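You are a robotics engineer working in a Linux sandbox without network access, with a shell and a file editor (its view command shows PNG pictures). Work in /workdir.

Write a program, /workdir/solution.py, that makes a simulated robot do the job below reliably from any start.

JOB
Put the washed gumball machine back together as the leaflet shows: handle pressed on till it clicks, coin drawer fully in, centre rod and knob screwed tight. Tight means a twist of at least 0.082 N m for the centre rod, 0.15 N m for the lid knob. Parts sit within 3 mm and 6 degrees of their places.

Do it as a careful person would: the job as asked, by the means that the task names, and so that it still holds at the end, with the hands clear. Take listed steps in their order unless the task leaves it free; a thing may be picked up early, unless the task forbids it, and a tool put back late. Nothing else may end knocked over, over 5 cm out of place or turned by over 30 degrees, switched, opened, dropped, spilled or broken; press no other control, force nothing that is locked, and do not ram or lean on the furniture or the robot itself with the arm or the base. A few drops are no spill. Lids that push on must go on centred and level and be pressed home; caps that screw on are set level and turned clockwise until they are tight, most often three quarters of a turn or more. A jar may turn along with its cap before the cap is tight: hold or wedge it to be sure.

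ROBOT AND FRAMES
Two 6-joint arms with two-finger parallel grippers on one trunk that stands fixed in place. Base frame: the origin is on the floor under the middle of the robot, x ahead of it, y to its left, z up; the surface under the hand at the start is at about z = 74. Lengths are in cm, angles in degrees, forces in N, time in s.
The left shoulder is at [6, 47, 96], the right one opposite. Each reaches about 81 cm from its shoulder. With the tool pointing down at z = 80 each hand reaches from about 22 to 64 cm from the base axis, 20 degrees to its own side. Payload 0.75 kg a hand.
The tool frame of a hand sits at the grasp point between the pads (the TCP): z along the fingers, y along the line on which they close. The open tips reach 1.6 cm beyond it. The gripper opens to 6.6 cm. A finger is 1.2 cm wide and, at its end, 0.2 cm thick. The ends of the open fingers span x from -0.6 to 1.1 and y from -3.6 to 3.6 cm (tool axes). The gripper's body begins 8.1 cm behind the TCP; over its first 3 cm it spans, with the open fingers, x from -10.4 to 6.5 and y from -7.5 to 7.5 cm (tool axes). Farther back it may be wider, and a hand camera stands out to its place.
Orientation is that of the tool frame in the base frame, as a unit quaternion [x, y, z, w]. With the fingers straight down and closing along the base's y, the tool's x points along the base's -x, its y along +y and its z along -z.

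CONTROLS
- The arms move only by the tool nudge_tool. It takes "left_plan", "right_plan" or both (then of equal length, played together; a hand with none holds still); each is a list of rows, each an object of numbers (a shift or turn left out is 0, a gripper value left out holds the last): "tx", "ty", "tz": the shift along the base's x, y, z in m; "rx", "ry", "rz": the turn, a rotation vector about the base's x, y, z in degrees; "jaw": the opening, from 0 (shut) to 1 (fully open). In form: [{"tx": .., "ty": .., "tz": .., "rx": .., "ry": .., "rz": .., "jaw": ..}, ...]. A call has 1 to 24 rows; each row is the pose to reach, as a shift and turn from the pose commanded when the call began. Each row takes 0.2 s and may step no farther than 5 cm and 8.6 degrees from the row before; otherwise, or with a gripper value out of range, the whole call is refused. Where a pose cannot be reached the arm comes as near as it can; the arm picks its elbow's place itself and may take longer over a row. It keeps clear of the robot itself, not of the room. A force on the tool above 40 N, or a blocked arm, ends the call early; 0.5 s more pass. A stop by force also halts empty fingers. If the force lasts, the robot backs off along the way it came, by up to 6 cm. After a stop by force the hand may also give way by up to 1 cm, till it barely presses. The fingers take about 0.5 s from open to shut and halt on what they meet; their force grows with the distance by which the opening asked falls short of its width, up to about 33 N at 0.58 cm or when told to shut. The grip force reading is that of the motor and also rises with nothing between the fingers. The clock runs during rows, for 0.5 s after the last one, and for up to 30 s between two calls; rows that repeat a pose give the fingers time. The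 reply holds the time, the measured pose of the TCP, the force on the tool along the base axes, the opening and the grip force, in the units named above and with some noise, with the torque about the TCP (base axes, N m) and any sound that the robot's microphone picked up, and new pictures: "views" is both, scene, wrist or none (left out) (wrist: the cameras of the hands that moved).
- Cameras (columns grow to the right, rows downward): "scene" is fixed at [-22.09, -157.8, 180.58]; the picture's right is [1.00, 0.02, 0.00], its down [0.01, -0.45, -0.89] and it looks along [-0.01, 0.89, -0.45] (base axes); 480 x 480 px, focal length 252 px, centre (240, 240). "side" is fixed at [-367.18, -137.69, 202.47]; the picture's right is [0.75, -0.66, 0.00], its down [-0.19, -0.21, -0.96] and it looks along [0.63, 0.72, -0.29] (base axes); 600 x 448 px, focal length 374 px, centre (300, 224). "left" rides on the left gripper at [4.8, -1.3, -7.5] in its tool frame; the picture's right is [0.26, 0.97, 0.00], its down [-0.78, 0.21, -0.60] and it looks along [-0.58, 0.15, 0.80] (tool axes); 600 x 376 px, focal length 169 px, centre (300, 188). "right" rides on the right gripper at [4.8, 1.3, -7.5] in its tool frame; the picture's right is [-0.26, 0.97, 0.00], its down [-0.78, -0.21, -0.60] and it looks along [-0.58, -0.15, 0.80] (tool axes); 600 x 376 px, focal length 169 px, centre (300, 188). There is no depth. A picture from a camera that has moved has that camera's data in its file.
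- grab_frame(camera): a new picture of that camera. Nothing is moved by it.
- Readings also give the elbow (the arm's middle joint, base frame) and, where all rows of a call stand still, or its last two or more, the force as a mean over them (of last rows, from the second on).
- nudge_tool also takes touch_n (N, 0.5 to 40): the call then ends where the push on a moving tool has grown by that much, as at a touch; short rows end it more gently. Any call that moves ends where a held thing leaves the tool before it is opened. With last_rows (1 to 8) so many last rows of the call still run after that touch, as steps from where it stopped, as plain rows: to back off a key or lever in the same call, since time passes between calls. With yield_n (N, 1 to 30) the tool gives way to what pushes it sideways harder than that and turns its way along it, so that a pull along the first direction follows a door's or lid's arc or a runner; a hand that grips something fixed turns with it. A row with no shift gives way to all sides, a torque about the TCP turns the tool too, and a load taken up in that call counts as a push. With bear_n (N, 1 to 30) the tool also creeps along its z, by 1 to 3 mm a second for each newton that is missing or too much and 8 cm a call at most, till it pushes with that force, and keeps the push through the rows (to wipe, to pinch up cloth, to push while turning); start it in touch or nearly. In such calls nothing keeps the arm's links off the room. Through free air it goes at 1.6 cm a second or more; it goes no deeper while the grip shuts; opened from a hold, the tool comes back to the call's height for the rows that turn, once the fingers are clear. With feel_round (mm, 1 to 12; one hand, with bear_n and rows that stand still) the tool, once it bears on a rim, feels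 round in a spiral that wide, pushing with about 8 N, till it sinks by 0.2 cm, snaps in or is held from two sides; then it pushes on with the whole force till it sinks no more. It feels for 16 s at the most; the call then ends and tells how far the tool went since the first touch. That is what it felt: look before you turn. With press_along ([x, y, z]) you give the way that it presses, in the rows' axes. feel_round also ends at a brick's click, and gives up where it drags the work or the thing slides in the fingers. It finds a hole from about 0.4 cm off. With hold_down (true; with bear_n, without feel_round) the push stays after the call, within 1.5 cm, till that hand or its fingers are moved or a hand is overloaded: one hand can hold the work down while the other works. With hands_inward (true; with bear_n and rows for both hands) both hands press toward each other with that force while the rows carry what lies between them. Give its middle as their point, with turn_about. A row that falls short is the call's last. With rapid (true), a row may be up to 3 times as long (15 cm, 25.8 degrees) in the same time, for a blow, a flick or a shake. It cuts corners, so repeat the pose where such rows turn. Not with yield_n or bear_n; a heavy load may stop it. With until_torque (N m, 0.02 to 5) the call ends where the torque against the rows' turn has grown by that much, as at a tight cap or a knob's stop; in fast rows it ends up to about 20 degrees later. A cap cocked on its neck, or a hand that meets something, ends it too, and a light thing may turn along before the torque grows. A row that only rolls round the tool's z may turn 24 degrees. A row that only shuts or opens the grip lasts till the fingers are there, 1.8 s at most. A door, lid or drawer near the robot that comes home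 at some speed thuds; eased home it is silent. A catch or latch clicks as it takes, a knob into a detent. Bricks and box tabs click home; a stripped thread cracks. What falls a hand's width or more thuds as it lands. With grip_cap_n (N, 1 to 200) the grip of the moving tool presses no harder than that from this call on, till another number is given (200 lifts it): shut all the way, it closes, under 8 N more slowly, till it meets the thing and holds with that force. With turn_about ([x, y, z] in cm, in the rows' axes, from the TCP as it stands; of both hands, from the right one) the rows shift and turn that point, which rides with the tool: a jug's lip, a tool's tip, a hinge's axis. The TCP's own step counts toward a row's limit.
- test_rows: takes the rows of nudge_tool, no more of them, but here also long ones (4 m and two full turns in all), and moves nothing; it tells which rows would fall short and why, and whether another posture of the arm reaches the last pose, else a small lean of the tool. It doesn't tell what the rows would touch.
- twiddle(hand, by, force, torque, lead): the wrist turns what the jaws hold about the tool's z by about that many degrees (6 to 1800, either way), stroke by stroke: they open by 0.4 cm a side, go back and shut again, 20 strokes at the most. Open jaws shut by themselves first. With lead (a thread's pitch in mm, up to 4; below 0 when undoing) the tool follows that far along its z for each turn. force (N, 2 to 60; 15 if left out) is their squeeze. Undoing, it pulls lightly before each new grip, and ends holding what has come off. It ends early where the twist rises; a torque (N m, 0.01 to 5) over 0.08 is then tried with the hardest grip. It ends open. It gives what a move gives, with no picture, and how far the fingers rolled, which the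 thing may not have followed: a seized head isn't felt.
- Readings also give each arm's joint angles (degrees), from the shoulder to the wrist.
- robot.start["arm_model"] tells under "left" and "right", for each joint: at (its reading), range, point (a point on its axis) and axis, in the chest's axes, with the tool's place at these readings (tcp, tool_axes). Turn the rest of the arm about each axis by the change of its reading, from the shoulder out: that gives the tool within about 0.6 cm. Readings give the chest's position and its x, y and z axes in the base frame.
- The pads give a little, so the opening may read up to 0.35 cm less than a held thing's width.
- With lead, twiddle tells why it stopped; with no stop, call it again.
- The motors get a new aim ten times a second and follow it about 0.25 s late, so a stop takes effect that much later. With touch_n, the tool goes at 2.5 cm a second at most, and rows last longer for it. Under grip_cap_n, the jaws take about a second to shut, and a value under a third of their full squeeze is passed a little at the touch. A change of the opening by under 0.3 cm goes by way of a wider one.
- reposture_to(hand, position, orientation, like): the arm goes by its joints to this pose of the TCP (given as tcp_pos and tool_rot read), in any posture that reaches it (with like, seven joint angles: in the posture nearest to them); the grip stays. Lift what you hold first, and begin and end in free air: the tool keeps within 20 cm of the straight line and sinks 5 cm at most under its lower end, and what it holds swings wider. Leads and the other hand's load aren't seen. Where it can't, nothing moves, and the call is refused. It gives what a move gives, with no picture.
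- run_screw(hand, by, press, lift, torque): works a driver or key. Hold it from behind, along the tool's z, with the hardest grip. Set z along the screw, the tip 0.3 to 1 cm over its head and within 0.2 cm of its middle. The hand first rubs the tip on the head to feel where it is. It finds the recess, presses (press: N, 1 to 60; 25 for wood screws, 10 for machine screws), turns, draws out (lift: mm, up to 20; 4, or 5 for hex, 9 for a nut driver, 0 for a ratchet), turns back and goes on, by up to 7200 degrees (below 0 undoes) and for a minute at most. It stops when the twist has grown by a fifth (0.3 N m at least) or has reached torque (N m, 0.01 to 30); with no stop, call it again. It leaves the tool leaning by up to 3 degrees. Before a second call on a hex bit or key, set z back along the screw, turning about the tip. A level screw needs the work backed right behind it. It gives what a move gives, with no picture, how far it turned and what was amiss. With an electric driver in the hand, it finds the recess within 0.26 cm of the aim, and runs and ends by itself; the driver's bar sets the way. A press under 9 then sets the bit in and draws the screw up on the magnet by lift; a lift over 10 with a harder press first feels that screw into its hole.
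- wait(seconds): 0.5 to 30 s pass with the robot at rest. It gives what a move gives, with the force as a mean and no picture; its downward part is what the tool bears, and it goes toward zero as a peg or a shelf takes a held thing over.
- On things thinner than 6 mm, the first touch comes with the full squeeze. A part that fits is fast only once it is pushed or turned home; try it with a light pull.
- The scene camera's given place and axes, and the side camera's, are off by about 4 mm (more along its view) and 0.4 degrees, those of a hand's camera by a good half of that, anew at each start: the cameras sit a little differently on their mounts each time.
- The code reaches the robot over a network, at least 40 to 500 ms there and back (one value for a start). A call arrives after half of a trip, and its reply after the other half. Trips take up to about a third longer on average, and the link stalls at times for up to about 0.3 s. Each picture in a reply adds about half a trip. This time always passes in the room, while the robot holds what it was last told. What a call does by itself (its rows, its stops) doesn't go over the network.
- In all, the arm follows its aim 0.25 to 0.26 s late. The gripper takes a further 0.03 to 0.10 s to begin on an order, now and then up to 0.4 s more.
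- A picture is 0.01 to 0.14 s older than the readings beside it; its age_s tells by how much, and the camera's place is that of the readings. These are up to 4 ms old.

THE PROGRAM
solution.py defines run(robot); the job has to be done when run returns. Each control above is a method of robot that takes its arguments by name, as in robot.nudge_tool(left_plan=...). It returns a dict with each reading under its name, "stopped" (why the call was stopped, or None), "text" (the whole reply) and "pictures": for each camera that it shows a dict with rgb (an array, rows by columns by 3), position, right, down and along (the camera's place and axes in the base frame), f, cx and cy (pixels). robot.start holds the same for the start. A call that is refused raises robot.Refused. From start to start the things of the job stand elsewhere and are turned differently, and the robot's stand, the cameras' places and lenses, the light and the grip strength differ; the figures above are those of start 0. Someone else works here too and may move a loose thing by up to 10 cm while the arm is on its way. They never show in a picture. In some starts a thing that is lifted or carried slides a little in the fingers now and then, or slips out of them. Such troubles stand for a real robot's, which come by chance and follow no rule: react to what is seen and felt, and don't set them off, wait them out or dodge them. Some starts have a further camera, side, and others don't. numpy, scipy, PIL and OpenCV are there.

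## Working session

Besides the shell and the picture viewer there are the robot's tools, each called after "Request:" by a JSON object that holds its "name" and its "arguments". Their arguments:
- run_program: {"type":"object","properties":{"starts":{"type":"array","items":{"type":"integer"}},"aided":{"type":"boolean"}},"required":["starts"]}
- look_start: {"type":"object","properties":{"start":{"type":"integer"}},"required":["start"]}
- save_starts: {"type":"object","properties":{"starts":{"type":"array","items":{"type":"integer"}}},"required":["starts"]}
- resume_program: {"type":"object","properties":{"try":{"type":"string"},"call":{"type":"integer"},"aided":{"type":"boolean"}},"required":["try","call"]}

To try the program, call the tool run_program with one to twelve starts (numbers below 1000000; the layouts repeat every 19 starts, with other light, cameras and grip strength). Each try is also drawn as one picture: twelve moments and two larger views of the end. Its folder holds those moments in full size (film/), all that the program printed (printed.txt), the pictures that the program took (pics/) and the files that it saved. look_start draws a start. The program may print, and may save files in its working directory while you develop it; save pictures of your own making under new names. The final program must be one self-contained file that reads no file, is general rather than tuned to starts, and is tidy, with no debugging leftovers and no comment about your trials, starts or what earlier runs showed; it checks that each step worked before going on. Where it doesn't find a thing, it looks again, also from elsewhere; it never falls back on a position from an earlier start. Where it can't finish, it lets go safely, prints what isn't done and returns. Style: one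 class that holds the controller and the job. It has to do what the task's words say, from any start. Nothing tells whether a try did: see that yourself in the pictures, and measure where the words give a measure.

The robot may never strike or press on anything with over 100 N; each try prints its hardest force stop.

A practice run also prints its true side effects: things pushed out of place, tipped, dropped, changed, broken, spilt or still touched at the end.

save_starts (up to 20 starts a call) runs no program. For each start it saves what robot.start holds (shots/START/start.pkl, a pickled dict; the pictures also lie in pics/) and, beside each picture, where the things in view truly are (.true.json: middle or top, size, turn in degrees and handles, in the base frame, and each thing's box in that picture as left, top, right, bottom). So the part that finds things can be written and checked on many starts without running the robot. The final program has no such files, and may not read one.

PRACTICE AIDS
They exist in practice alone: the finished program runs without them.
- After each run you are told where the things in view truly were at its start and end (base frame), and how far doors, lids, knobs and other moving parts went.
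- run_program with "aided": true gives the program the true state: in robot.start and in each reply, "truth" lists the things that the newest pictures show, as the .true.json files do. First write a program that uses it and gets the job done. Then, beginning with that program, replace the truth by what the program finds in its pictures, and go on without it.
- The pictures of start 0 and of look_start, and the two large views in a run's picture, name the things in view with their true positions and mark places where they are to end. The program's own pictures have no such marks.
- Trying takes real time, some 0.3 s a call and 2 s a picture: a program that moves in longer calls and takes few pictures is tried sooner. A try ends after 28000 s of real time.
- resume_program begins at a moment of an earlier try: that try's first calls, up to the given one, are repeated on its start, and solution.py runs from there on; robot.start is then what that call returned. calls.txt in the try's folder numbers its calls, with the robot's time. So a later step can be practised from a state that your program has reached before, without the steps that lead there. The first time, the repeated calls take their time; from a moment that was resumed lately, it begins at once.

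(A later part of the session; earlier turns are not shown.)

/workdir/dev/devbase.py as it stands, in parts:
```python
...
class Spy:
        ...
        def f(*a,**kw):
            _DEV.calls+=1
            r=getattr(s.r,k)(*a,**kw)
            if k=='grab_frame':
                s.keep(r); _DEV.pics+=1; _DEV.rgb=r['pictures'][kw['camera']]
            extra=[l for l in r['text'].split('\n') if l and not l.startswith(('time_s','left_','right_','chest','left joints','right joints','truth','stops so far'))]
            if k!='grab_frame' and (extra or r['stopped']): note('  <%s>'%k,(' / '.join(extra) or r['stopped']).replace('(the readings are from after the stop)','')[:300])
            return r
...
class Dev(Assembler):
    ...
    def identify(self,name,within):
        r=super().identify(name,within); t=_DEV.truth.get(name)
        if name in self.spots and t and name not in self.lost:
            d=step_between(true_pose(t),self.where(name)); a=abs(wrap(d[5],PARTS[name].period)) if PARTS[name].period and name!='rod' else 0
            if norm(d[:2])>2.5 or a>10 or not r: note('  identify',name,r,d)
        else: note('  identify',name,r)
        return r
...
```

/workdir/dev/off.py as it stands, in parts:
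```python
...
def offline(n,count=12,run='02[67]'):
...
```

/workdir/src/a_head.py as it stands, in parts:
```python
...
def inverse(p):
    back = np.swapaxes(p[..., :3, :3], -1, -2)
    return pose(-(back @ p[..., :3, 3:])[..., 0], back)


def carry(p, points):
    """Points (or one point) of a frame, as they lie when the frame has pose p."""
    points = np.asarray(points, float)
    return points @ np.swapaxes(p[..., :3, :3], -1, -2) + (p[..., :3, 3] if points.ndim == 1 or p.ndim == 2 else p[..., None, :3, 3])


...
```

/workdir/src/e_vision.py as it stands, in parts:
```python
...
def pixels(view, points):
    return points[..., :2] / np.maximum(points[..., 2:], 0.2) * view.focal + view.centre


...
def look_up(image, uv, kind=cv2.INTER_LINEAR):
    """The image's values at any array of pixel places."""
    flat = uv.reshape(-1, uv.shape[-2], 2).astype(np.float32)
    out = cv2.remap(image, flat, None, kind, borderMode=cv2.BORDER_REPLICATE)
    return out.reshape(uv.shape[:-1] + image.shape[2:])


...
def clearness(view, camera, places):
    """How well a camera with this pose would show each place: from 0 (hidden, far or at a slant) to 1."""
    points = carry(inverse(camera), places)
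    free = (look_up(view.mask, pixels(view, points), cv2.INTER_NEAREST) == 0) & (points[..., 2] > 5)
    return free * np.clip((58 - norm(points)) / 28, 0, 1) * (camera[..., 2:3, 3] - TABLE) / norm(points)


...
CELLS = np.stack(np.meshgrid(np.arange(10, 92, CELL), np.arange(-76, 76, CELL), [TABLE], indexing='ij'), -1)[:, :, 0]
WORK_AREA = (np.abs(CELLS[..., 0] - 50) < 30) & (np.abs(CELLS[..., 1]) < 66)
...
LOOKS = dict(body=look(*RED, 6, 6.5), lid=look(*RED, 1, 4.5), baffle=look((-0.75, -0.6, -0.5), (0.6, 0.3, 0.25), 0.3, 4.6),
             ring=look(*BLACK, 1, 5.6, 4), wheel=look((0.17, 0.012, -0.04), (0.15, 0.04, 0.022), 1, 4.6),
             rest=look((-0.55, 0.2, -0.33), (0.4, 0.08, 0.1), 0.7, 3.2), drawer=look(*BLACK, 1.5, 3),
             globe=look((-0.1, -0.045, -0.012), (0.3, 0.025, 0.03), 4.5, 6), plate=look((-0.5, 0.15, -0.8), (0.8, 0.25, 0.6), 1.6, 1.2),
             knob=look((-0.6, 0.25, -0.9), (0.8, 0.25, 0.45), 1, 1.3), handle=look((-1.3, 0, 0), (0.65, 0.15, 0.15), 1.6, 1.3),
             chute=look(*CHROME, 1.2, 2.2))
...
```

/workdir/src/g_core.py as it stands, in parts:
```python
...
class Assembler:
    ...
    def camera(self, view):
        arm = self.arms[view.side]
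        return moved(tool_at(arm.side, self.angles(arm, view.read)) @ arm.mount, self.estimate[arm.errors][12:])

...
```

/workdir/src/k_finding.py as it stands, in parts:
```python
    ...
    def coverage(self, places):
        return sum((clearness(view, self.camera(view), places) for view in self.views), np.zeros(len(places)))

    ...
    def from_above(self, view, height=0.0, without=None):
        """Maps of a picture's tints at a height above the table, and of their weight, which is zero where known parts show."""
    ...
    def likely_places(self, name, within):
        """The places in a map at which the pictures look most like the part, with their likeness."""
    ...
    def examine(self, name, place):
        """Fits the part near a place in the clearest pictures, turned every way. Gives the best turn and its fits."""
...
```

Request:
{"name": "run_program", "arguments": {"starts": [0,1,3,4], "aided": true}}

```text
start 0: the program ran to its end; ended at 552 s after 216 calls; force stops 0; side effects: gum drawer is still touched; picture: runs/028_start0/film.png
truly, at the start (base frame, cm): gumball machine body middle [43.9, -4.8, 78.5], turned -8.0 degrees; coin drawer middle [36.2, -29.2, 75.3], turned -167.0 degrees; gumball chute middle [62.3, 0.1, 75.7], turned 102.0 degrees; coin plate middle [45.8, -16.7, 74.8], turned -74.0 degrees; dispensing wheel middle [36.5, 14.1, 75.0], turned -152.0 degrees; baffle plate middle [61.0, -30.3, 74.7], turned 98.0 degrees; globe ring middle [58.9, 29.9, 74.8], turned 136.0 degrees; gumball globe middle [55.9, 14.1, 79.0], turned 1.0 degrees; globe lid middle [37.7, 40.3, 75.1], turned 162.0 degrees; turning handle middle [62.7, -18.0, 75.2], turned 129.0 degrees; centre rod middle [47.3, -26.9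, 81.9], turned -68.0 degrees; rod rest middle [47.3, -26.9, 75.5], turned -68.0 degrees
truly, at the end (base frame, cm): gumball machine body middle [34.4, -4.5, 78.5], turned 48.0 degrees; coin drawer middle [28.3, 45.0, 114.2], turned -5.0 degrees; gumball chute middle [62.3, 0.1, 75.7], turned 102.0 degrees; coin plate middle [45.8, -16.7, 74.8], turned -74.0 degrees; dispensing wheel middle [36.5, 14.1, 75.0], turned -152.0 degrees; baffle plate middle [61.0, -30.3, 74.7], turned 98.0 degrees; globe ring middle [58.9, 29.9, 74.8], turned 136.0 degrees; gumball globe middle [43.1, 27.5, 79.0], turned 9.0 degrees; globe lid middle [37.7, 40.3, 75.1], turned 162.0 degrees; turning handle middle [62.7, -18.0, 75.2], turned 129.0 degrees; centre rod middle [47.3, -26.9, 81.9], turned -68.0 degrees; lid knob middle [53.7, -7.2, 74.9], turned 40.0 degrees; folded teal t-shirt middle [42.1, 64.0, 77.1], turned -89.0 degrees
T213 the globe is not where it was
T334 the coin drawer was missed
T393 the coin drawer was missed
T418 the coin drawer was missed
T440 the coin drawer was missed
T495 the coin drawer was missed
T520 the coin drawer was missed
T543 the coin drawer was missed
Not done: coin drawer, chute, coin plate, handle, dispensing wheel, baffle plate, centre rod, globe ring, globe, lid, lid knob

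start 1: the program ran to its end; ended at 1524 s after 721 calls; force stops 0; side effects: none; picture: runs/028_start1/film.png
truly, at the start (base frame, cm): gumball machine body middle [40.5, 5.6, 78.5], turned -139.0 degrees; coin drawer middle [43.8, -11.2, 75.3], turned -169.0 degrees; gumball chute middle [55.4, 6.7, 75.7], turned 26.0 degrees; coin plate middle [29.6, -19.0, 74.8], turned 173.0 degrees; dispensing wheel middle [30.7, 28.6, 75.0], turned 9.0 degrees; baffle plate middle [52.1, -28.1, 74.7], turned 128.0 degrees; globe ring middle [59.6, 44.6, 74.8], turned -105.0 degrees; gumball globe middle [60.3, 19.7, 79.0], turned -74.0 degrees; globe lid middle [44.7, 28.4, 75.1], turned -75.0 degrees; turning handle middle [36.1, -14.9, 75.2], turned 62.0 degrees; centre rod middle [62.7, -7.6, 81.9], turned -98.0 degrees; lid knob middle [35.2, -34.6, 74.9], turned 117.0 degrees
truly, at the end (base frame, cm): gumball machine body middle [34.4, -3.6, 78.5], turned 25.0 degrees; coin drawer middle [38.2, -1.3, 75.9], turned 25.0 degrees; gumball chute middle [37.2, -9.6, 76.3], turned 25.0 degrees; coin plate middle [36.9, -9.0, 80.4], turned 25.0 degrees; dispensing wheel middle [34.2, -3.2, 81.2], turned 145.0 degrees; baffle plate middle [34.2, -3.2, 82.9], turned -155.0 degrees; globe ring middle [34.1, -3.3, 83.4], turned 175.0 degrees; gumball globe middle [34.1, -3.2, 88.3], turned -110.0 degrees; globe lid middle [34.1, -3.2, 93.7], turned 11.0 degrees; turning handle middle [37.4, -9.9, 79.5], turned -155.0 degrees; centre rod middle [34.2, -3.2, 88.6], turned 97.0 degrees; lid knob middle [34.2, -3.2, 95.8], turned -58.0 degrees

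start 3: the program ran to its end; ended at 1976 s after 776 calls; force stops 0; side effects: none; picture: runs/028_start3/film.png
truly, at the start (base frame, cm): gumball machine body middle [58.3, -2.9, 78.5], turned 112.0 degrees; coin drawer middle [28.8, -11.1, 75.3], turned -115.0 degrees; gumball chute middle [45.0, 11.5, 75.7], turned -28.0 degrees; coin plate middle [28.5, 6.0, 74.8], turned 90.0 degrees; dispensing wheel middle [33.1, 16.6, 75.0], turned 86.0 degrees; baffle plate middle [49.2, -32.0, 74.7], turned 53.0 degrees; globe ring middle [60.1, 39.3, 74.8], turned 108.0 degrees; gumball globe middle [58.5, 16.1, 79.0], turned 136.0 degrees; globe lid middle [35.2, 34.7, 75.1], turned -46.0 degrees; turning handle middle [37.1, -13.6, 75.2], turned -69.0 degrees; centre rod middle [47.2, -18.8, 81.9], turned -100.0 degrees; lid knob middle [34.3, -26.8, 74.9], turned -132.0 degrees; rod rest middle [47.2, -18.8, 75.5], turned -100.0 degrees
truly, at the end (base frame, cm): gumball machine body middle [35.0, -5.0, 78.5], turned -120.0 degrees; coin drawer middle [33.5, -8.6, 75.9], turned -120.0 degrees; dispensing wheel middle [35.3, -5.2, 81.2], turned 122.0 degrees; baffle plate middle [35.4, -5.2, 82.9], turned 60.0 degrees; globe ring middle [35.3, -5.2, 83.4], turned 30.0 degrees; gumball globe middle [35.3, -5.2, 88.3], turned 96.0 degrees; globe lid middle [35.4, -5.2, 93.7], turned 172.0 degrees; centre rod middle [35.3, -5.2, 88.6], turned -56.0 degrees; lid knob middle [33.8, -27.0, 74.9], turned -131.0 degrees
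T995 the centre rod is not where it was
T1502 the lid knob is not where it was
T1546 the lid knob is not where it was
T1650 the lid knob is not where it was
T1670 the lid knob is not where it was
T1703 the lid knob is not where it was
T1889 the lid knob is not where it was
T1931 the lid knob is not where it was
T1970 the lid knob is not where it was
Not done: lid knob

start 4: the program ran to its end; ended at 1820 s after 918 calls; force stops 0; side effects: none; picture: runs/028_start4/film.png
truly, at the start (base frame, cm): gumball machine body middle [27.2, 0.5, 78.5], turned -161.0 degrees; coin drawer middle [33.1, 16.5, 75.3], turned 70.0 degrees; gumball chute middle [44.2, 41.3, 75.7], turned 118.0 degrees; coin plate middle [34.4, -26.1, 74.8], turned 55.0 degrees; dispensing wheel middle [38.9, 55.2, 75.0], turned -83.0 degrees; baffle plate middle [52.8, -27.8, 74.7], turned 163.0 degrees; globe ring middle [65.7, 36.8, 74.8], turned -76.0 degrees; gumball globe middle [48.2, 23.5, 79.0], turned 57.0 degrees; globe lid middle [30.5, 38.3, 75.1], turned -163.0 degrees; turning handle middle [42.7, 2.9, 75.2], turned 167.0 degrees; centre rod middle [40.3, -16.9, 81.9], turned -69.0 degrees; lid knob middle [47.6, -16.9, 74.9], turned -110.0 degrees; rod rest middle [40.3, -16.9, 75.5], turned -69.0 degrees; leaflet middle [78.4, 6.1, 87.3], turned -86.0 degrees
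truly, at the end (base frame, cm): gumball machine body middle [28.0, 4.5, 78.5], turned 28.0 degrees; gumball chute middle [31.1, -1.3, 76.3], turned 28.0 degrees; coin plate middle [30.8, -0.8, 80.4], turned 28.0 degrees; dispensing wheel middle [27.8, 4.9, 81.2], turned 28.0 degrees; baffle plate middle [27.8, 5.0, 82.9], turned -152.0 degrees; globe ring middle [27.8, 4.9, 83.4], turned 130.0 degrees; gumball globe middle [27.7, 4.9, 88.3], turned 89.0 degrees; globe lid middle [27.7, 4.9, 93.7], turned -76.0 degrees; turning handle middle [31.3, -1.7, 79.5], turned 28.0 degrees; lid knob middle [27.8, 4.9, 95.8], turned 163.0 degrees
T1182 the globe ring was missed
T1205 the globe ring was missed
```

```bash
cd /workdir; for s in 1 4; do echo == $s; sed -n '/INSTALL knob/,$p' runs/028_start$s/notes.txt | grep -E 'YAW|ladder|twist|twiddle|stroke|inspected|TRUE' | cut -c1-330; done; cat runs/028_start1/printed.txt | head -20; ls runs/028_start1
```

```text
== 1
[1275 c605 p147]     stroke True 307.82 z 23.04 gap 2.41
[1307 c619 p148]     stroke True 300.69 z 22.97 gap 2.49
[1331 c629 p149]     stroke True 299.97 z 22.95 gap 2.50
[1359 c640 p150]     stroke True 299.53 z 23.00 gap 2.48
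[1386 c652 p151]     stroke False 246.81 z 22.99 gap 2.47
[1400 c662 p153]    YAW stop knob -45.0 lid 16.0 rod 101.0 body 30.0
[1402 c663 p153]    ladder 0.12 STOP 0.70 gap 2.52
[1405 c666 p153]    ladder 0.15 STOP 1.01 gap 2.52
[1420 c673 p153]      twist 0.11 q6 -110.67 lead 0.32 gap 2.48
[1420 c673 p153]    ladder 0.18 ran 19.79 gap 2.48
[1421 c675 p154]    YAW centred knob -48.0 lid 16.0 rod 101.0 body 30.0
[1433 c684 p156]    YAW shifted knob -48.0 lid 16.0 rod 101.0 body 30.0
[1436 c685 p156]    ladder 0.15 STOP 2.96 gap 2.46
[1440 c688 p156]    ladder 0.18 STOP 2.51 gap 2.50
[1449 c691 p156]    ladder 0.21 STOP 15.20 gap 2.54
[1463 c698 p156]      twist 0.17 q6 -70.31 lead 0.66 gap 2.50
[1463 c698 p156]    ladder 0.25 ran 19.45 gap 2.50
[1465 c700 p157]    YAW offcentre knob -58.0 lid 11.0 rod 97.0 body 25.0
[1480 c710 p158]   <twiddle> fingers rolled: 0.0 / strokes: 2 / stopped: the twist at the wrist rose to the torque asked for
[1493 c711 p159]    YAW twiddle 0.18 knob -63.0 lid 11.0 rod 97.0 body 25.0
[1493 c712 p159]   <twiddle> fingers rolled: 23.0 / strokes: 2 / stopped: the twist at the wrist rose to the torque asked for
[1507 c713 p160]    YAW twiddle 0.25 knob -58.0 lid 11.0 rod 97.0 body 25.0
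[1514 c719 p161]   inspected knob [-0.08 -0.01 -0.06 -0.47  1.48 -0.11]
[1514 c719 p161]       TRUE knob in body [-0.01  0.05 21.8 ] yaw -83.00 tilt 0 body [34.4, -3.6, 78.5] 25.00 0
== 4
[1557 c787 p184]     stroke True 295.73 z 23.13 gap 2.53
[1591 c801 p185]     stroke True 299.19 z 22.91 gap 2.53
[1622 c815 p186]     stroke True 299.53 z 22.82 gap 2.48
[1648 c825 p187]     stroke True 296.88 z 22.89 gap 2.47
[1673 c834 p188]     stroke True 299.84 z 22.97 gap 2.47
[1700 c846 p189]     stroke False 262.09 z 23.05 gap 2.49
[1712 c855 p191]    YAW stop knob -168.0 lid -75.0 rod 149.0 body 28.0
[1718 c856 p191]    ladder 0.12 STOP 8.69 gap 2.50
[1721 c859 p191]    ladder 0.15 STOP 0.89 gap 2.50
[1724 c862 p191]    ladder 0.18 STOP 1.17 gap 2.50
[1728 c865 p191]    ladder 0.21 STOP 1.70 gap 2.49
[1734 c868 p191]    ladder 0.25 STOP 11.94 gap 2.44
[1737 c871 p192]    YAW centred knob 174.0 lid -75.0 rod 150.0 body 28.0
[1755 c885 p194]    YAW shifted knob 174.0 lid -75.0 rod 150.0 body 28.0
[1756 c886 p194]    ladder 0.15 STOP 0.72 gap 2.52
[1759 c889 p194]    ladder 0.18 STOP 0.59 gap 2.52
[1763 c892 p194]    ladder 0.21 STOP 0.49 gap 2.52
[1766 c895 p194]    ladder 0.25 STOP 0.77 gap 2.52
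[1768 c898 p195]    YAW offcentre knob 172.0 lid -76.0 rod 150.0 body 28.0
[1781 c908 p196]   <twiddle> fingers rolled: 0.0 / strokes: 2 / stopped: the twist at the wrist rose to the torque asked for
[1793 c909 p197]    YAW twiddle 0.18 knob 166.0 lid -75.0 rod 150.0 body 28.0
[1793 c910 p197]   <twiddle> fingers rolled: 4.0 / strokes: 2 / stopped: the twist at the wrist rose to the torque asked for
[1806 c911 p198]    YAW twiddle 0.25 knob 163.0 lid -76.0 rod 150.0 body 28.0
[1814 c917 p199]   inspected knob [ 0.1  -0.03  0.16  1.29 -0.17 -0.08]
[1814 c917 p199]       TRUE knob in body [ 0.01  0.05 21.8 ] yaw 135.00 tilt 0 body [28.0, 4.5, 78.5] 28.00 0
calls.txt
film
film.png
log.pkl
notes.txt
pics
printed.txt
solution.py
```

```bash
cd /workdir && grep -vE '   fit ' runs/028_start0/notes.txt | cut -c1-220 | head -70
```

```text
[67 c29 p12]   identify rod False
[67 c29 p12] FIND rod
[106 c32 p13]   found [ 47.5  -26.55  74.53] -9.64
[106 c32 p13]    truth rod [47.3, -26.9, 81.9] yaw -68.00 tilt 0 [74.9, 88.9]
[148 c47 p19] DRAG right [33.5 -3.5] 52.31 0.42
[148 c47 p19]   take body right lean 10.00 cost 0.42
[177 c58 p21]     gap 0.67 of 0.70
[197 c69 p25]   now [34.26 -3.96] 48.67
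[197 c69 p25]    truth body [34.4, -4.5, 78.5] yaw 48.00 tilt 0 [74.0, 83.0]
[197 c69 p25] INSTALL drawer
[197 c69 p25] MOVE globe 2.41 [43.21 27.61]
[197 c69 p25]   take globe left lean 10.00 cost 2.41
[213 c73 p26]   gaps [2.69, 2.49]
[213 c73 p26] TROUBLE the globe is not where it was lose < lose < sight < take < take
[218 c76 p26] FIND globe
[221 c78 p27]   found [48.46 17.79 73.73] 2.52
[221 c78 p27]    truth globe [48.3, 17.6, 79.0] yaw 1.00 tilt 0 [74.0, 84.0]
[221 c78 p27] INSTALL drawer
[221 c78 p27] MOVE globe 2.08 [43.12 27.65]
[221 c78 p27]   take globe left lean 0.00 cost 2.08
[249 c90 p29]     gap 0.37 of 0.30
[269 c100 p32]    truth globe [43.1, 27.5, 79.0] yaw 9.00 tilt 0 [74.0, 84.0]
[269 c100 p32] MOVE drawer 12.53 [44.89  7.63]
[269 c100 p32]   take drawer right lean -40.00 cost 12.53
[287 c107 p34]     gap 0.21 of 0.30
[311 c118 p37]    truth drawer [44.8, 7.2, 75.3] yaw 171.00 tilt 0 [74.0, 76.7]
[311 c118 p37] MOVE drawer 3.69 [53.7  45.17]
[311 c118 p37]   take drawer left lean 10.00 cost 3.69
[334 c127 p39]   gaps [1.97, 4.38]
[334 c127 p39] TROUBLE the coin drawer was missed lose < lose < take < take < pick
[340 c130 p39] FIND body
[352 c134 p40]   found [34.27 -3.95 73.79] 48.46
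[352 c134 p40]    truth body [34.4, -4.5, 78.5] yaw 48.00 tilt 0 [74.0, 83.0]
[352 c134 p40] FIND drawer
[365 c137 p41]   found [44.89  7.5  73.8 ] 171.58
[365 c137 p41]    truth drawer [44.7, 7.2, 75.3] yaw 171.00 tilt 0 [74.0, 76.7]
[365 c137 p41] INSTALL drawer
[365 c137 p41] MOVE drawer 3.76 [50.91 43.31]
[365 c137 p41]   take drawer left lean 10.00 cost 3.76
[393 c147 p43]   gaps [0.0, 4.36]
[393 c147 p43] TROUBLE the coin drawer was missed lose < lose < take < take < pick
[399 c150 p43] FIND drawer
[402 c152 p44]   found [44.83  7.39 73.8 ] 171.63
[402 c152 p44]    truth drawer [44.6, 7.2, 75.3] yaw 172.00 tilt 0 [74.0, 76.7]
[402 c152 p44] INSTALL drawer
[402 c152 p44] MOVE drawer 3.69 [52.19 10.88]
[402 c152 p44]   take drawer left lean 10.00 cost 3.69
[418 c160 p46]   gaps [0.0, 4.4]
[418 c160 p46] TROUBLE the coin drawer was missed lose < lose < take < take < pick
[423 c163 p46] FIND drawer
[426 c165 p47]   found [44.86  7.32 73.8 ] 171.85
[426 c165 p47]    truth drawer [44.7, 7.1, 75.3] yaw 172.00 tilt 0 [74.0, 76.7]
[426 c165 p47] INSTALL drawer
[426 c165 p47] MOVE drawer 3.90 [51.25 41.82]
[426 c165 p47]   take drawer left lean 10.00 cost 3.90
[440 c171 p49]   gaps [0.0, 4.4]
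[440 c171 p49] TROUBLE the coin drawer was missed lose < lose < take < take < pick
[445 c174 p49] FIND body
[458 c178 p50]   found [34.24 -3.96 73.81] 48.27
[458 c178 p50]    truth body [34.4, -4.5, 78.5] yaw 48.00 tilt 0 [74.0, 83.0]
[458 c178 p50] FIND drawer
[470 c181 p51]   found [44.79  7.28 73.8 ] 169.26
[470 c181 p51]    truth drawer [44.7, 7.0, 75.3] yaw 169.00 tilt 0 [74.0, 76.7]
[470 c181 p51] INSTALL drawer
[470 c181 p51] MOVE drawer 3.59 [51.93 12.54]
[470 c181 p51]   take drawer left lean 10.00 cost 3.59
[495 c190 p53]   gaps [0.0, 4.34]
[495 c190 p53] TROUBLE the coin drawer was missed lose < lose < take < take < pick
[500 c193 p53] FIND drawer
[505 c195 p54]   found [44.76  7.3  73.8 ] 168.70
```

```bash
cd /workdir && for r in 028_start1 028_start3 028_start4; do echo == $r; sed -n '/INSTALL rod/,/DONE rod/p' runs/$r/notes.txt | grep -E 'twist|stroke' | cut -c1-120; done; echo; for r in 025_start4 025_start6; do echo == $r; sed -n '/INSTALL knob/,$p' runs/$r/notes.txt | grep -E 'twist|stroke' | awk '{printf "%s %s %s %s | ", $4,$5,$7,$9}'; echo; done; sed -n 660,668p runs/028_start1/calls.txt | cut -c1-300
```

```text
== 028_start1
[796 c384 p106]     stroke True 276.13 z 18.89 gap 1.10
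[825 c396 p107]     stroke True 300.93 z 18.64 gap 1.10
[846 c404 p108]     stroke True 300.06 z 18.63 gap 1.11
[868 c413 p109]     stroke True 300.12 z 18.57 gap 1.11
[893 c423 p110]     stroke True 300.20 z 18.64 gap 1.12
[916 c433 p111]     stroke True 299.99 z 18.55 gap 1.10
[943 c445 p112]     stroke False 249.50 z 18.77 gap 1.10
[960 c457 p113]      twist 0.15 q6 -129.41 lead 0.90 gap 1.11
[967 c462 p113]      twist 0.11 q6 -126.77 lead 0.77 gap 1.12
[973 c467 p113]      twist 0.18 q6 -124.40 lead 0.90 gap 1.16
== 028_start3
[1073 c483 p131]     stroke True 299.15 z 18.95 gap 1.11
[1108 c497 p132]     stroke True 297.03 z 18.67 gap 1.10
[1137 c508 p133]     stroke True 297.10 z 18.53 gap 1.08
[1167 c520 p134]     stroke True 296.98 z 18.58 gap 1.13
[1195 c532 p135]     stroke True 298.26 z 18.67 gap 1.10
[1219 c541 p136]     stroke True 299.95 z 18.59 gap 1.11
[1243 c551 p137]     stroke False 227.10 z 18.60 gap 1.12
[1262 c563 p138]      twist 0.17 q6 -150.88 lead 0.59 gap 1.11
== 028_start4
[971 c490 p127]     stroke True 280.78 z 18.92 gap 1.09
[1002 c504 p128]     stroke True 294.20 z 18.52 gap 1.07
[1025 c513 p129]     stroke True 297.90 z 18.60 gap 1.11
[1047 c522 p130]     stroke True 297.98 z 18.62 gap 1.09
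[1070 c531 p131]     stroke True 298.13 z 18.60 gap 1.12
[1091 c540 p132]     stroke True 298.57 z 18.48 gap 1.10
[1112 c550 p133]     stroke False 245.79 z 18.49 gap 1.10
[1134 c566 p134]      twist 0.14 q6 130.94 lead -0.88 gap 1.12
[1140 c571 p134]      twist 0.11 q6 127.91 lead -0.36 gap 1.12
[1146 c576 p134]      twist 0.14 q6 125.52 lead -0.46 gap 1.12
[1152 c581 p134]      twist 0.13 q6 122.81 lead -0.25 gap 1.12
[1158 c586 p134]      twist 0.22 q6 120.67 lead -0.61 gap 1.11

== 025_start4
stroke True z gap | stroke True z gap | stroke True z gap | stroke True z gap | stroke False z gap | twist 0.18 119.54 -0.53 | twist 0.14 116.82 -0.32 | twist 0.12 114.26 -0.26 | twist 0.14 112.00 -0.50 | twist 0.12 109.50 -0.50 | twist 0.14 106.99 -0.49 | twist 0.13 104.40 -0.40 | twist 0.17 102.09 -0.59 | twist 0.12 99.78 -0.78 | twist 0.17 97.04 -0.54 | twist 0.20 94.72 -0.72 | twist 0.16 92.24 -0.73 | twist 0.23 90.04 -1.04 | twist 0.23 87.32 -0.82 | stroke False z gap | twist 0.23 144.06 -0.76 | twist 0.22 141.50 -0.70 | twist 0.23 139.02 -0.72 | twist 0.16 136.23 -0.43 | twist 0.19 134.01 -0.72 | twist 0.20 131.24 -0.44 | twist 0.17 129.11 -0.81 | twist 0.11 126.30 -0.51 | twist 0.17 123.81 -0.51 | twist 0.17 121.58 -0.79 | twist 0.16 118.80 -0.50 | twist 0.14 116.42 -0.63 | twist 0.17 113.80 -0.51 | twist 0.20 111.42 -0.62 | stroke False z gap | twist 0.19 108.33 -0.65 | twist 0.20 105.71 -0.53 | twist 0.19 103.40 -0.72 | twist 0.24 100.92 -0.74 | twist 0.26 98.59 -0.91 | 
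== 025_start6
stroke True z gap | stroke True z gap | stroke True z gap | stroke True z gap | stroke False z gap | twist 0.14 -107.18 0.83 | twist 0.16 -104.43 0.59 | twist 0.12 -102.10 0.76 | twist 0.11 -99.67 0.83 | twist 0.15 -96.76 0.42 | twist 0.17 -94.49 0.65 | twist 0.16 -91.80 0.46 | twist 0.17 -89.69 0.85 | twist 0.19 -87.08 0.74 | twist 0.15 -84.40 0.56 | twist 0.17 -81.98 0.64 | twist 0.19 -79.59 0.75 | twist 0.16 -76.97 0.63 | twist 0.09 -74.17 0.33 | stroke False z gap | twist 0.10 -127.31 0.46 | twist 0.15 -125.02 0.67 | twist 0.14 -122.51 0.66 | twist 0.17 -119.91 0.56 | twist 0.15 -117.72 0.86 | twist 0.17 -114.98 0.63 | twist 0.17 -112.40 0.54 | twist 0.18 -109.79 0.43 | twist 0.17 -107.19 0.34 | twist 0.16 -104.70 0.35 | twist 0.05 -102.17 0.31 | stroke False z gap | twist 0.10 -157.38 0.74 | twist 0.14 -154.57 0.43 | twist 0.12 -152.40 0.76 | twist 0.08 -149.56 0.42 | twist 0.14 -147.36 0.72 | twist 0.18 -145.07 0.93 | twist 0.17 -142.30 0.65 | twist 0.10 -139.17 0.03 | twist 0.15 -137.44 0.79 | twist 0.10 -134.71 0.57 | twist 0.05 -131.87 0.23 | stroke False z gap | twist 0.01 -125.27 0.17 | twist 0.12 -123.29 0.69 | twist 0.18 -120.70 0.60 | twist 0.21 -118.40 0.80 | twist 0.17 -115.81 0.71 | twist 0.20 -113.39 0.79 | twist 0.16 -110.50 0.40 | twist 0.23 -108.59 0.99 | twist 0.24 -105.88 0.78 | twist 0.21 -103.51 0.91 | twist 0.17 -100.67 0.57 | twist 0.15 -98.18 0.58 | twist 0.08 -95.57 0.47 | stroke False z gap | twist 0.09 -150.50 0.41 | twist 0.11 -148.48 0.89 | twist 0.14 -145.47 0.38 | twist 0.16 -143.36 0.77 | twist 0.19 -140.82 0.73 | twist 0.12 -138.25 0.66 | twist 0.12 -135.58 0.49 | twist 0.08 -133.05 0.46 | stroke False z gap | twist 0.00 -129.00 0.17 | twist 0.03 -126.69 0.36 | twist 0.08 -124.07 0.24 | twist 0.07 -121.38 0.06 | twist 0.05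 -119.28 0.45 | stroke False z gap | twist 0.09 -114.98 0.47 | twist 0.13 -112.68 0.67 | twist 0.17 -110.37 0.86 | twist 0.16 -107.47 0.46 | twist 0.19 -105.29 0.77 | twist 0.16 -102.87 0.86 | twist 0.19 -100.16 0.65 | twist 0.17 -97.57 0.56 | twist 0.22 -95.29 0.78 | twist 0.07 -92.40 0.39 | stroke False z gap | twist 0.13 -148.16 0.69 | twist 0.09 -145.27 0.29 | twist 0.10 -143.18 0.70 | twist 0.12 -140.36 0.38 | twist 0.21 -138.29 0.81 | twist 0.15 -135.59 0.62 | twist 0.15 -133.29 0.82 | twist 0.13 -130.58 0.60 | twist 0.13 -127.98 0.50 | twist 0.06 -125.18 0.20 | stroke False z gap | twist 0.01 -118.48 0.27 | twist 0.12 -116.38 0.68 | twist 0.07 -113.79 0.58 | twist 0.21 -111.41 0.71 | twist 0.23 -109.31 1.11 | twist 0.27 -106.79 1.08 | 
660 1399.3 s nudge_tool
661 1400.7 s nudge_tool
662 1400.9 s grab_frame
663 1402.2 s nudge_tool
664 1403.1 s reposture_to
665 1404.5 s nudge_tool
666 1405.8 s nudge_tool
667 1406.7 s reposture_to
668 1408.2 s nudge_tool
```

```bash
cd /workdir && sed -n '/INSTALL knob/,$p' runs/028_start3/notes.txt | cut -c1-200 | head -42; grep -B8 -A6 'TROUBLE the centre rod' runs/028_start3/notes.txt | cut -c1-200; grep -B8 -A1 'TROUBLE the globe ring' runs/028_start4/notes.txt | cut -c1-200; cat dev/pp.py
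```

```text
[1491 c667 p167] INSTALL knob
[1491 c667 p167] MOVE knob 6.53 [28.85  6.67]
[1491 c667 p167]   take knob left lean 0.00 cost 6.53
[1502 c670 p168]    fit knob pic 167 score 0.32 weight 55.19 share 1.00 off [ 0.05 -0.03  0.01  0.02 -0.04  0.82] sd [0.1 0.1 0.1 0.2 0.2 6.2]
[1502 c670 p168]   gaps [2.36, 4.31]
[1502 c670 p168] TROUBLE the lid knob is not where it was lose < lose < sight < take < take
[1509 c673 p168] FIND knob
[1514 c675 p169]   identify knob False
[1520 c677 p170]   identify knob False [-80.12 -39.    -0.2    0.     0.   125.36]
[1525 c679 p171]   identify knob False [-80.3  -38.85  -0.2    0.     0.   124.72]
[1531 c681 p172]   identify knob False [-80.52 -38.71  -0.2    0.     0.   128.33]
[1531 c681 p172]   found [57.41 59.16 73.8 ] -2.67
[1531 c681 p172]    truth knob [33.8, -27.0, 74.9] yaw -131.00 tilt 0 [74.0, 75.8]
[1531 c681 p172] INSTALL knob
[1531 c681 p172] MOVE knob 7.58 [23.01  9.29]
[1531 c681 p172]   take knob left lean 0.00 cost 7.58
[1546 c684 p173]    fit knob pic 172 score 0.29 weight 54.65 share 1.00 off [-0.08 -0.4   0.04 -0.16 -0.   -8.38] sd [ 0.2  0.2  0.1  0.2  0.2 12. ]
[1546 c684 p173]   gaps [2.36, 4.38]
[1546 c684 p173] TROUBLE the lid knob is not where it was lose < lose < sight < take < take
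[1552 c687 p173] FIND body
[1562 c690 p174]   identify body False [ 0.33 -0.21 -0.19  0.    0.   -0.24]
[1590 c692 p175]   found [35.02 -5.42 73.81] -120.13
[1590 c692 p175]    truth body [35.0, -5.0, 78.5] yaw -120.00 tilt 0 [74.0, 83.0]
[1590 c692 p175] FIND knob
[1633 c696 p176]   identify knob False
[1637 c698 p177]   identify knob False [-82.41 -44.75  -0.19   0.     0.   129.06]
[1642 c700 p178]   identify knob True [-80.15 -38.77  -0.18   0.     0.   130.16]
[1642 c700 p178]   found [57.12 58.93 73.82] -0.84
[1642 c700 p178]    truth knob [33.8, -27.0, 74.9] yaw -131.00 tilt 0 [74.0, 75.8]
[1642 c700 p178] INSTALL knob
[1642 c700 p178] MOVE knob 6.36 [28.96  7.88]
[1642 c700 p178]   take knob left lean 10.00 cost 6.36
[1650 c702 p179]    fit knob pic 178 score 0.31 weight 52.12 share 1.00 off [ 0.03  0.04  0.02  0.01 -0.02  0.52] sd [0.1 0.1 0.1 0.2 0.2 6.8]
[1650 c702 p179]   gaps [0.01, 4.36]
[1650 c702 p179] TROUBLE the lid knob is not where it was lose < lose < sight < take < take
[1656 c705 p179] FIND knob
[1659 c707 p180]   identify knob False [-82.28 -43.91  -0.18   0.     0.   126.77]
[1664 c709 p181]   identify knob True [-82.33 -44.56  -0.18   0.     0.   127.15]
[1664 c709 p181]   found [54.18 64.37 73.82] -3.85
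[1664 c709 p181]    truth knob [33.8, -27.0, 74.9] yaw -131.00 tilt 0 [74.0, 75.8]
[1664 c709 p181] INSTALL knob
[1664 c709 p181] MOVE knob 8.56 [31.19  6.4 ]
[982 c450 p122]    fit baffle pic 121 score 0.48 weight 151.77 share 0.73 off [ 0.11 -0.05 -0.05 -1.31  1.08  0.24] sd [0.1 0.1 0.1 1.5 1.5 1.5]
[982 c450 p122]   inspected baffle [ 0.08  0.02  0.08 -0.02 -0.19 -0.05]
[982 c450 p122]       TRUE baffle in body [-0.2  -0.15  8.9 ] yaw -180.00 tilt 0 body [34.6, -4.0, 78.5] -110.00 0
[982 c450 p122] DONE baffle
[982 c450 p122] INSTALL rod
[982 c450 p122]   take rod right lean 0.00 cost 0.49
[995 c453 p123]    fit rod pic 122 score 0.19 weight 49.56 share 0.88 off [ 0.26 -0.2  -0.04 -0.28 -0.33 -0.01] sd [0.1 0.1 0.1 0.2 0.2 0.8]
[995 c453 p123]   gaps [3.01, 3.83]
[995 c453 p123] TROUBLE the centre rod is not where it was lose < lose < sight < take < take
[1001 c456 p123] FIND rest
[1005 c458 p124]   found [ 46.7  -19.    73.81] -8.98
[1005 c458 p124]    truth rest [47.3, -18.8, 75.5] yaw -100.00 tilt 0 [74.0, 77.0]
[1005 c458 p124] FIND rod
[1012 c460 p125]   found [ 46.75 -18.99  74.71] 25.20
[1012 c460 p125]    truth rod [47.3, -18.8, 81.9] yaw -101.00 tilt 0 [74.9, 88.9]
[1163 c590 p135]   inspected rod [ 0.02 -0.03 -0.08 -0.46 -0.32 -1.02]
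[1163 c590 p135]       TRUE rod in body [ 0.04  0.05 14.6 ] yaw 121.00 tilt 0 body [28.6, 4.1, 78.5] 32.00 0
[1163 c590 p135] DONE rod
[1163 c590 p135] INSTALL ring
[1163 c590 p135]   take ring left lean 30.00 cost 2.28
[1176 c593 p136]    fit ring pic 135 score 0.50 weight 234.96 share 0.59 off [-0.04  0.16  0.19 -0.12 -0.26  0.54] sd [0.1 0.1 0.1 0.2 0.2 2.7]
[1178 c595 p137]    fit ring pic 136 score 0.45 weight 217.78 share 0.54 off [-0.05  0.1   0.21 -0.21 -0.38  0.09] sd [0.1 0.1 0.1 0.2 0.2 1.9]
[1182 c597 p137]   gaps [2.9, 1.02]
[1182 c597 p137] TROUBLE the globe ring was missed lose < lose < take < take < pick
[1187 c600 p137] FIND ring
[1190 c602 p138]   found [65.7  37.18 73.99] -1.49
[1190 c602 p138]    truth ring [65.5, 37.1, 74.8] yaw -77.00 tilt 0 [74.0, 75.6]
[1190 c602 p138] INSTALL ring
[1190 c602 p138]   take ring left lean 30.00 cost 2.43
[1197 c604 p139]    fit ring pic 138 score 0.52 weight 234.06 share 0.60 off [-0.14  0.01  0.16 -0.07 -0.29  0.28] sd [0.2 0.2 0.1 0.2 0.2 3. ]
[1199 c606 p140]    fit ring pic 139 score 0.48 weight 216.93 share 0.54 off [ 0.03  0.04  0.16 -0.04 -0.41  0.03] sd [0.1 0.1 0.1 0.2 0.2 2. ]
[1205 c610 p140]   gaps [2.9, 1.02]
[1205 c610 p140] TROUBLE the globe ring was missed lose < lose < take < take < pick
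[1210 c613 p140] FIND body
# python dev/pp.py run:id ... [zoom=name]
exec(open('/workdir/dev/pics.py').read().split("if __name__")[0])
o=dict(zoom=None,cols=3,w=600,h=376,dots=1,gamma=.7); ims=[];lab=[];C={}
for a in sys.argv[1:]:
    if '=' in a: k,v=a.split('='); o[k]=v if k=='zoom' else eval(v)
for a in [a for a in sys.argv[1:] if ':' in a]:
    r,ids=a.split(':'); r=r.replace('s','_start'); L=getlog(r)['log']
    for i in ids.split(','):
        e=L[int(i)]; F={}
        for f in e['fits']:
            if f['name'] not in F or f['evidence']>F[f['name']]['evidence']: F[f['name']]=f
        ims.append(overlay(dict(e,fits=list(F.values())),o['zoom'],o['gamma'],(o['w'],o['h']),o['dots'])); lab.append('%s:%d %s '%(r[-7:],int(i)%len(L),e['side'][0])+' '.join('%s %.2f'%(f['name'],f['worth']) for f in F.values()))
sheet(ims,'/tmp/a.png',o['cols'],1,False,labels=lab)
```

```bash
cd /workdir && python dev/pp.py 028s3:167,122 028s4:136 028s3:0,3,7 cols=3 w=500 h=313 && grep -n 'knob' runs/028_start3/notes.txt | head -5
```

```text
3:[87 c32 p12]   identify knob True [-78.88 -40.14  -0.35   0.     0.   132.83]
762:[1491 c667 p167] INSTALL knob
763:[1491 c667 p167] MOVE knob 6.53 [28.85  6.67]
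764:[1491 c667 p167]   take knob left lean 0.00 cost 6.53
765:[1502 c670 p168]    fit knob pic 167 score 0.32 weight 55.19 share 1.00 off [ 0.05 -0.03  0.01  0.02 -0.04  0.82] sd [0.1 0.1 0.1 0.2 0.2 6.2]
```

View /tmp/a.png

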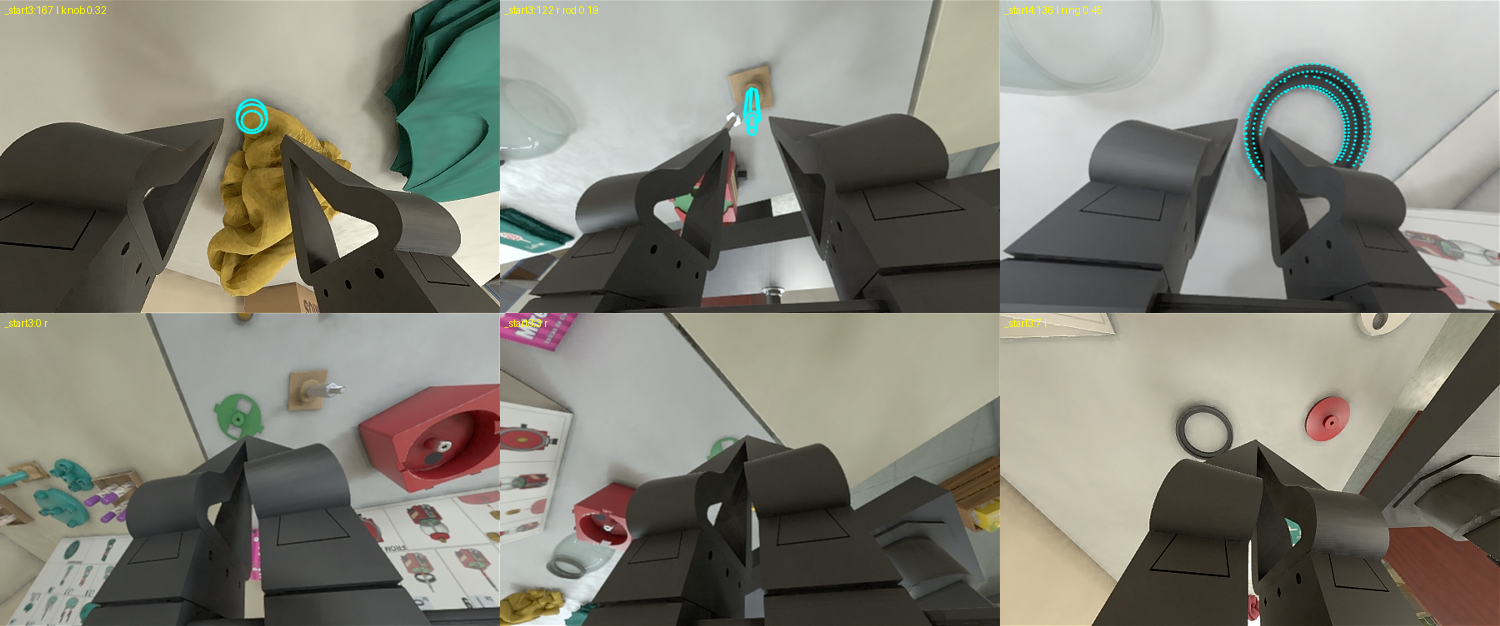

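```bash
cd /workdir && for r in runs/028_start*; do grep -A6 -E '  take ' $r/notes.txt | grep -E '  take | gap ' | sed 's/.*\] *//' | awk '/take/{printf "\n%s %s",$2,$5} /^gap /{printf " gap %s/%s",$2,$4}' ; done | sort | tr '\n' ';'; echo; cat dev/off.py dev/t_find.py
```

```text
;baffle 10.00 gap 2.11/2.26;baffle 10.00 gap 2.11/2.26;baffle 10.00 gap 2.17/2.26;body -10.00 gap 0.66/0.70;body -10.00 gap 0.67/0.70;body -10.00 gap 0.69/0.70;body -10.00 gap 0.71/0.70;body -40.00 gap 0.84/0.70;body 0.00 gap 0.68/0.70;body 0.00 gap 0.68/0.70;body 10.00 gap 0.67/0.70;body 10.00 gap 0.70/0.70;body 10.00 gap 0.71/0.70;chute -50.00 gap 0.28/0.38;chute 0.00 gap 0.31/0.38;chute 10.00 gap 0.29/0.38;chute 25.00 gap 3.09/3.10;chute 25.00 gap 3.11/3.10;chute 25.00 gap 3.13/3.10;drawer -40.00 gap 0.21/0.30;drawer 10.00;drawer 10.00;drawer 10.00;drawer 10.00;drawer 10.00;drawer 10.00;drawer 10.00;drawer 10.00 gap 3.91/3.96;drawer 25.00 gap 1.12/1.12;drawer 30.00 gap 1.08/1.12;drawer 45.00 gap 1.10/1.12;globe 0.00 gap 0.37/0.30;globe 0.00 gap 0.37/0.30;globe 10.00;globe 10.00 gap 0.36/0.30;globe 20.00 gap 0.38/0.30;globe 30.00 gap 0.49/0.30;handle -10.00 gap 1.28/1.08;handle 10.00 gap 0.99/1.08;handle 35.00 gap 3.70/3.80;handle 40.00 gap 3.72/3.80;handle 45.00 gap 3.73/3.80;knob -10.00 gap 2.54/2.56;knob 0.00;knob 0.00;knob 0.00;knob 0.00 gap 2.50/2.56;knob 0.00 gap 2.51/2.56;knob 10.00;knob 10.00;knob 10.00;knob 10.00;knob 10.00 gap 2.44/2.56;knob 20.00;lid -25.00 gap 2.63/2.64;lid 10.00 gap 2.53/2.64;lid 10.00 gap 2.61/2.64;plate 10.00 gap 2.91/3.00;plate 10.00 gap 2.94/3.00;plate 40.00 gap 2.92/3.00;plate 40.00 gap 2.93/3.00;plate 45.00 gap 2.95/3.00;ring 30.00;ring 30.00;ring 30.00 gap 0.33/0.55;ring 30.00 gap 0.34/0.55;ring 30.00 gap 0.35/0.55;rod -20.00 gap 1.12/1.21;rod -40.00 gap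 1.10/1.21;rod 0.00;rod 0.00 gap 1.10/1.21;rod 0.00 gap 1.10/1.21;rod 0.00 gap 1.12/1.21;wheel 10.00 gap 2.68/2.78;wheel 10.00 gap 2.71/2.78;wheel 20.00 gap 2.65/2.78;
# offline stand-in: the program's state with the logged survey pictures
import sys,time,pickle,glob
exec(compile(''.join(open(f).read() for f in sorted(glob.glob('/workdir/src/[a-y]_*.py'))),'all','exec'))
sys.path.insert(0,'/workdir/dev'); from show import sheet
np.set_printoptions(precision=2, suppress=True, linewidth=220)
NAMES={'gumball machine body':'body','coin drawer':'drawer','gumball chute':'chute','coin plate':'plate','turning handle':'handle','dispensing wheel':'wheel','baffle plate':'baffle','centre rod':'rod','globe ring':'ring','gumball globe':'globe','globe lid':'lid','lid knob':'knob','rod rest':'rest','leaflet':'leaflet'}
def true_pose(t):
    n=NAMES.get(t['name'],t['name'])
    return pose((t['centre'][0],t['centre'][1],t['foot_top_z'][0]))@spin(Z,t['yaw'])@shift(0,.4*(n=='body'))
class Off(Assembler):
    def find_mount(s,arm,p): pass
def offline(n,count=12,run='02[67]'):
    D=pickle.load(open(glob.glob(f'/workdir/runs/{run}_start{n}/log.pkl')[0],'rb'))
    me=Off(SimpleNamespace(start=pickle.load(open('/workdir/shots/0/start.pkl','rb')))); T={}
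    for side,arm in me.arms.items(): arm.mount=D['state']['arms'][side].mount
    for e in D['log'][:count]:
        arm=me.arms[e['side']]; arm.read=e['read']; arm.gap=e['gap']
        v=me.view_of(arm,dict(f=e['f'],cx=e['centre'][0]+.5,cy=e['centre'][1]+.5,rgb=cv2.imdecode(e['rgb'],1)))
        v.mask=finger_mask(v,arm.mount,arm.gap); me.views.append(v); T.update(e['truth'])
    return me,T
exec(open('/workdir/dev/off.py').read())
for n in eval(sys.argv[1]):
    me,T=offline(n); t0=time.time(); out=[]
    for k in list(LOOKS)+['rod']:
        ok=(k!='rod' or 'rest' in me.spots) and me.identify(k,CELLS[...,0]>0)
        if k not in T: out.append('%s:(not in view)%s'%(k,ok)); continue
        d=step_between(true_pose(T[k]),me.where(k)) if ok else np.full(6,99); a=abs(wrap(d[5],PARTS[k].period)) if PARTS[k].period else 0
        R=sorted(me.results,key=lambda r:-r.score); b=R[0] if R else None
        tight=b and len(b.options)>1 and b.options[1].evidence>.85*b.evidence
        if norm(d[:2])>4 or (a>12 and k!='rod') or b.worth<.45 or (len(R)>1 and R[1].score>b.score-.15) or (tight and k!='rod'):
            out.append('%s%s:d%.1f a%.0f %s%s'%('!!'*bool(norm(d[:2])>4 or (a>12 and k!='rod')),k,norm(d[:2]),a,'/'.join('%.2f,%.2f'%(r.worth,r.score) for r in R[:2]),' ev%.0f>%.0f'%(b.evidence,b.options[1].evidence) if tight else ''))
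    print(n,'%.0fs'%(time.time()-t0),' | '.join(out),flush=True)
```

```bash
cd /workdir && export OMP_NUM_THREADS=1 && cat > dev/t_id.py <<'E'
exec(open('/workdir/dev/off.py').read())
run,n,name=sys.argv[1:4]
me,T=offline(int(n),run=run)
for k in LOOKS:
    if k==name: break
    me.identify(k,WORK_AREA)
print(T.get(name,{}).get('centre'))
for place,l in me.likely_places(name,WORK_AREA):
    r=me.examine(name,place); print(place,'like %.2f worth %.2f'%(l,r.worth),[(round(f.worth,2),round(f.weight)) for v,f in r.fits],'cover %.2f'%me.coverage(place[None]))
s=0;w=0
for v in me.views:
    t,wt=me.from_above(v); cam=me.camera(v); uv=pixels(v,carry(inverse(cam),CELLS)); wt=clearness(v,cam,CELLS)**4
    s=s+look_up(v.image,uv)*wt[...,None]; w=w+wt
im=(s/(w[...,None]+1e-6))[::-1,::-1].astype('u1'); cv2.imwrite('/tmp/a.png',cv2.resize(im[...,::-1],None,fx=4,fy=4))
E
python dev/t_id.py 028 3 knob 2>&1 | grep -v Warn
```

```text
  r=me.examine(name,place); print(place,'like %.2f worth %.2f'%(l,r.worth),[(round(f.worth,2),round(f.weight)) for v,f in r.fits],'cover %.2f'%me.coverage(place[None]))
[34.3, -26.8, 74.9]
[ 33.5 -27.   74. ] like 0.72 worth 0.48 [(np.float64(0.53), 23), (np.float64(0.64), 16)] cover 1.71
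[57. 59. 74.] like 0.58 worth 0.50 [(np.float64(0.51), 31), (np.float64(0.52), 36), (np.float64(0.61), 26)] cover 2.36
[54.  65.5 74. ] like 0.39 worth 0.40 [(np.float64(0.49), 33)] cover 0.49
[79.  11.5 74. ] like 0.31 worth 0.24 [(np.float64(0.27), 33), (np.float64(0.27), 36)] cover 0.93
```

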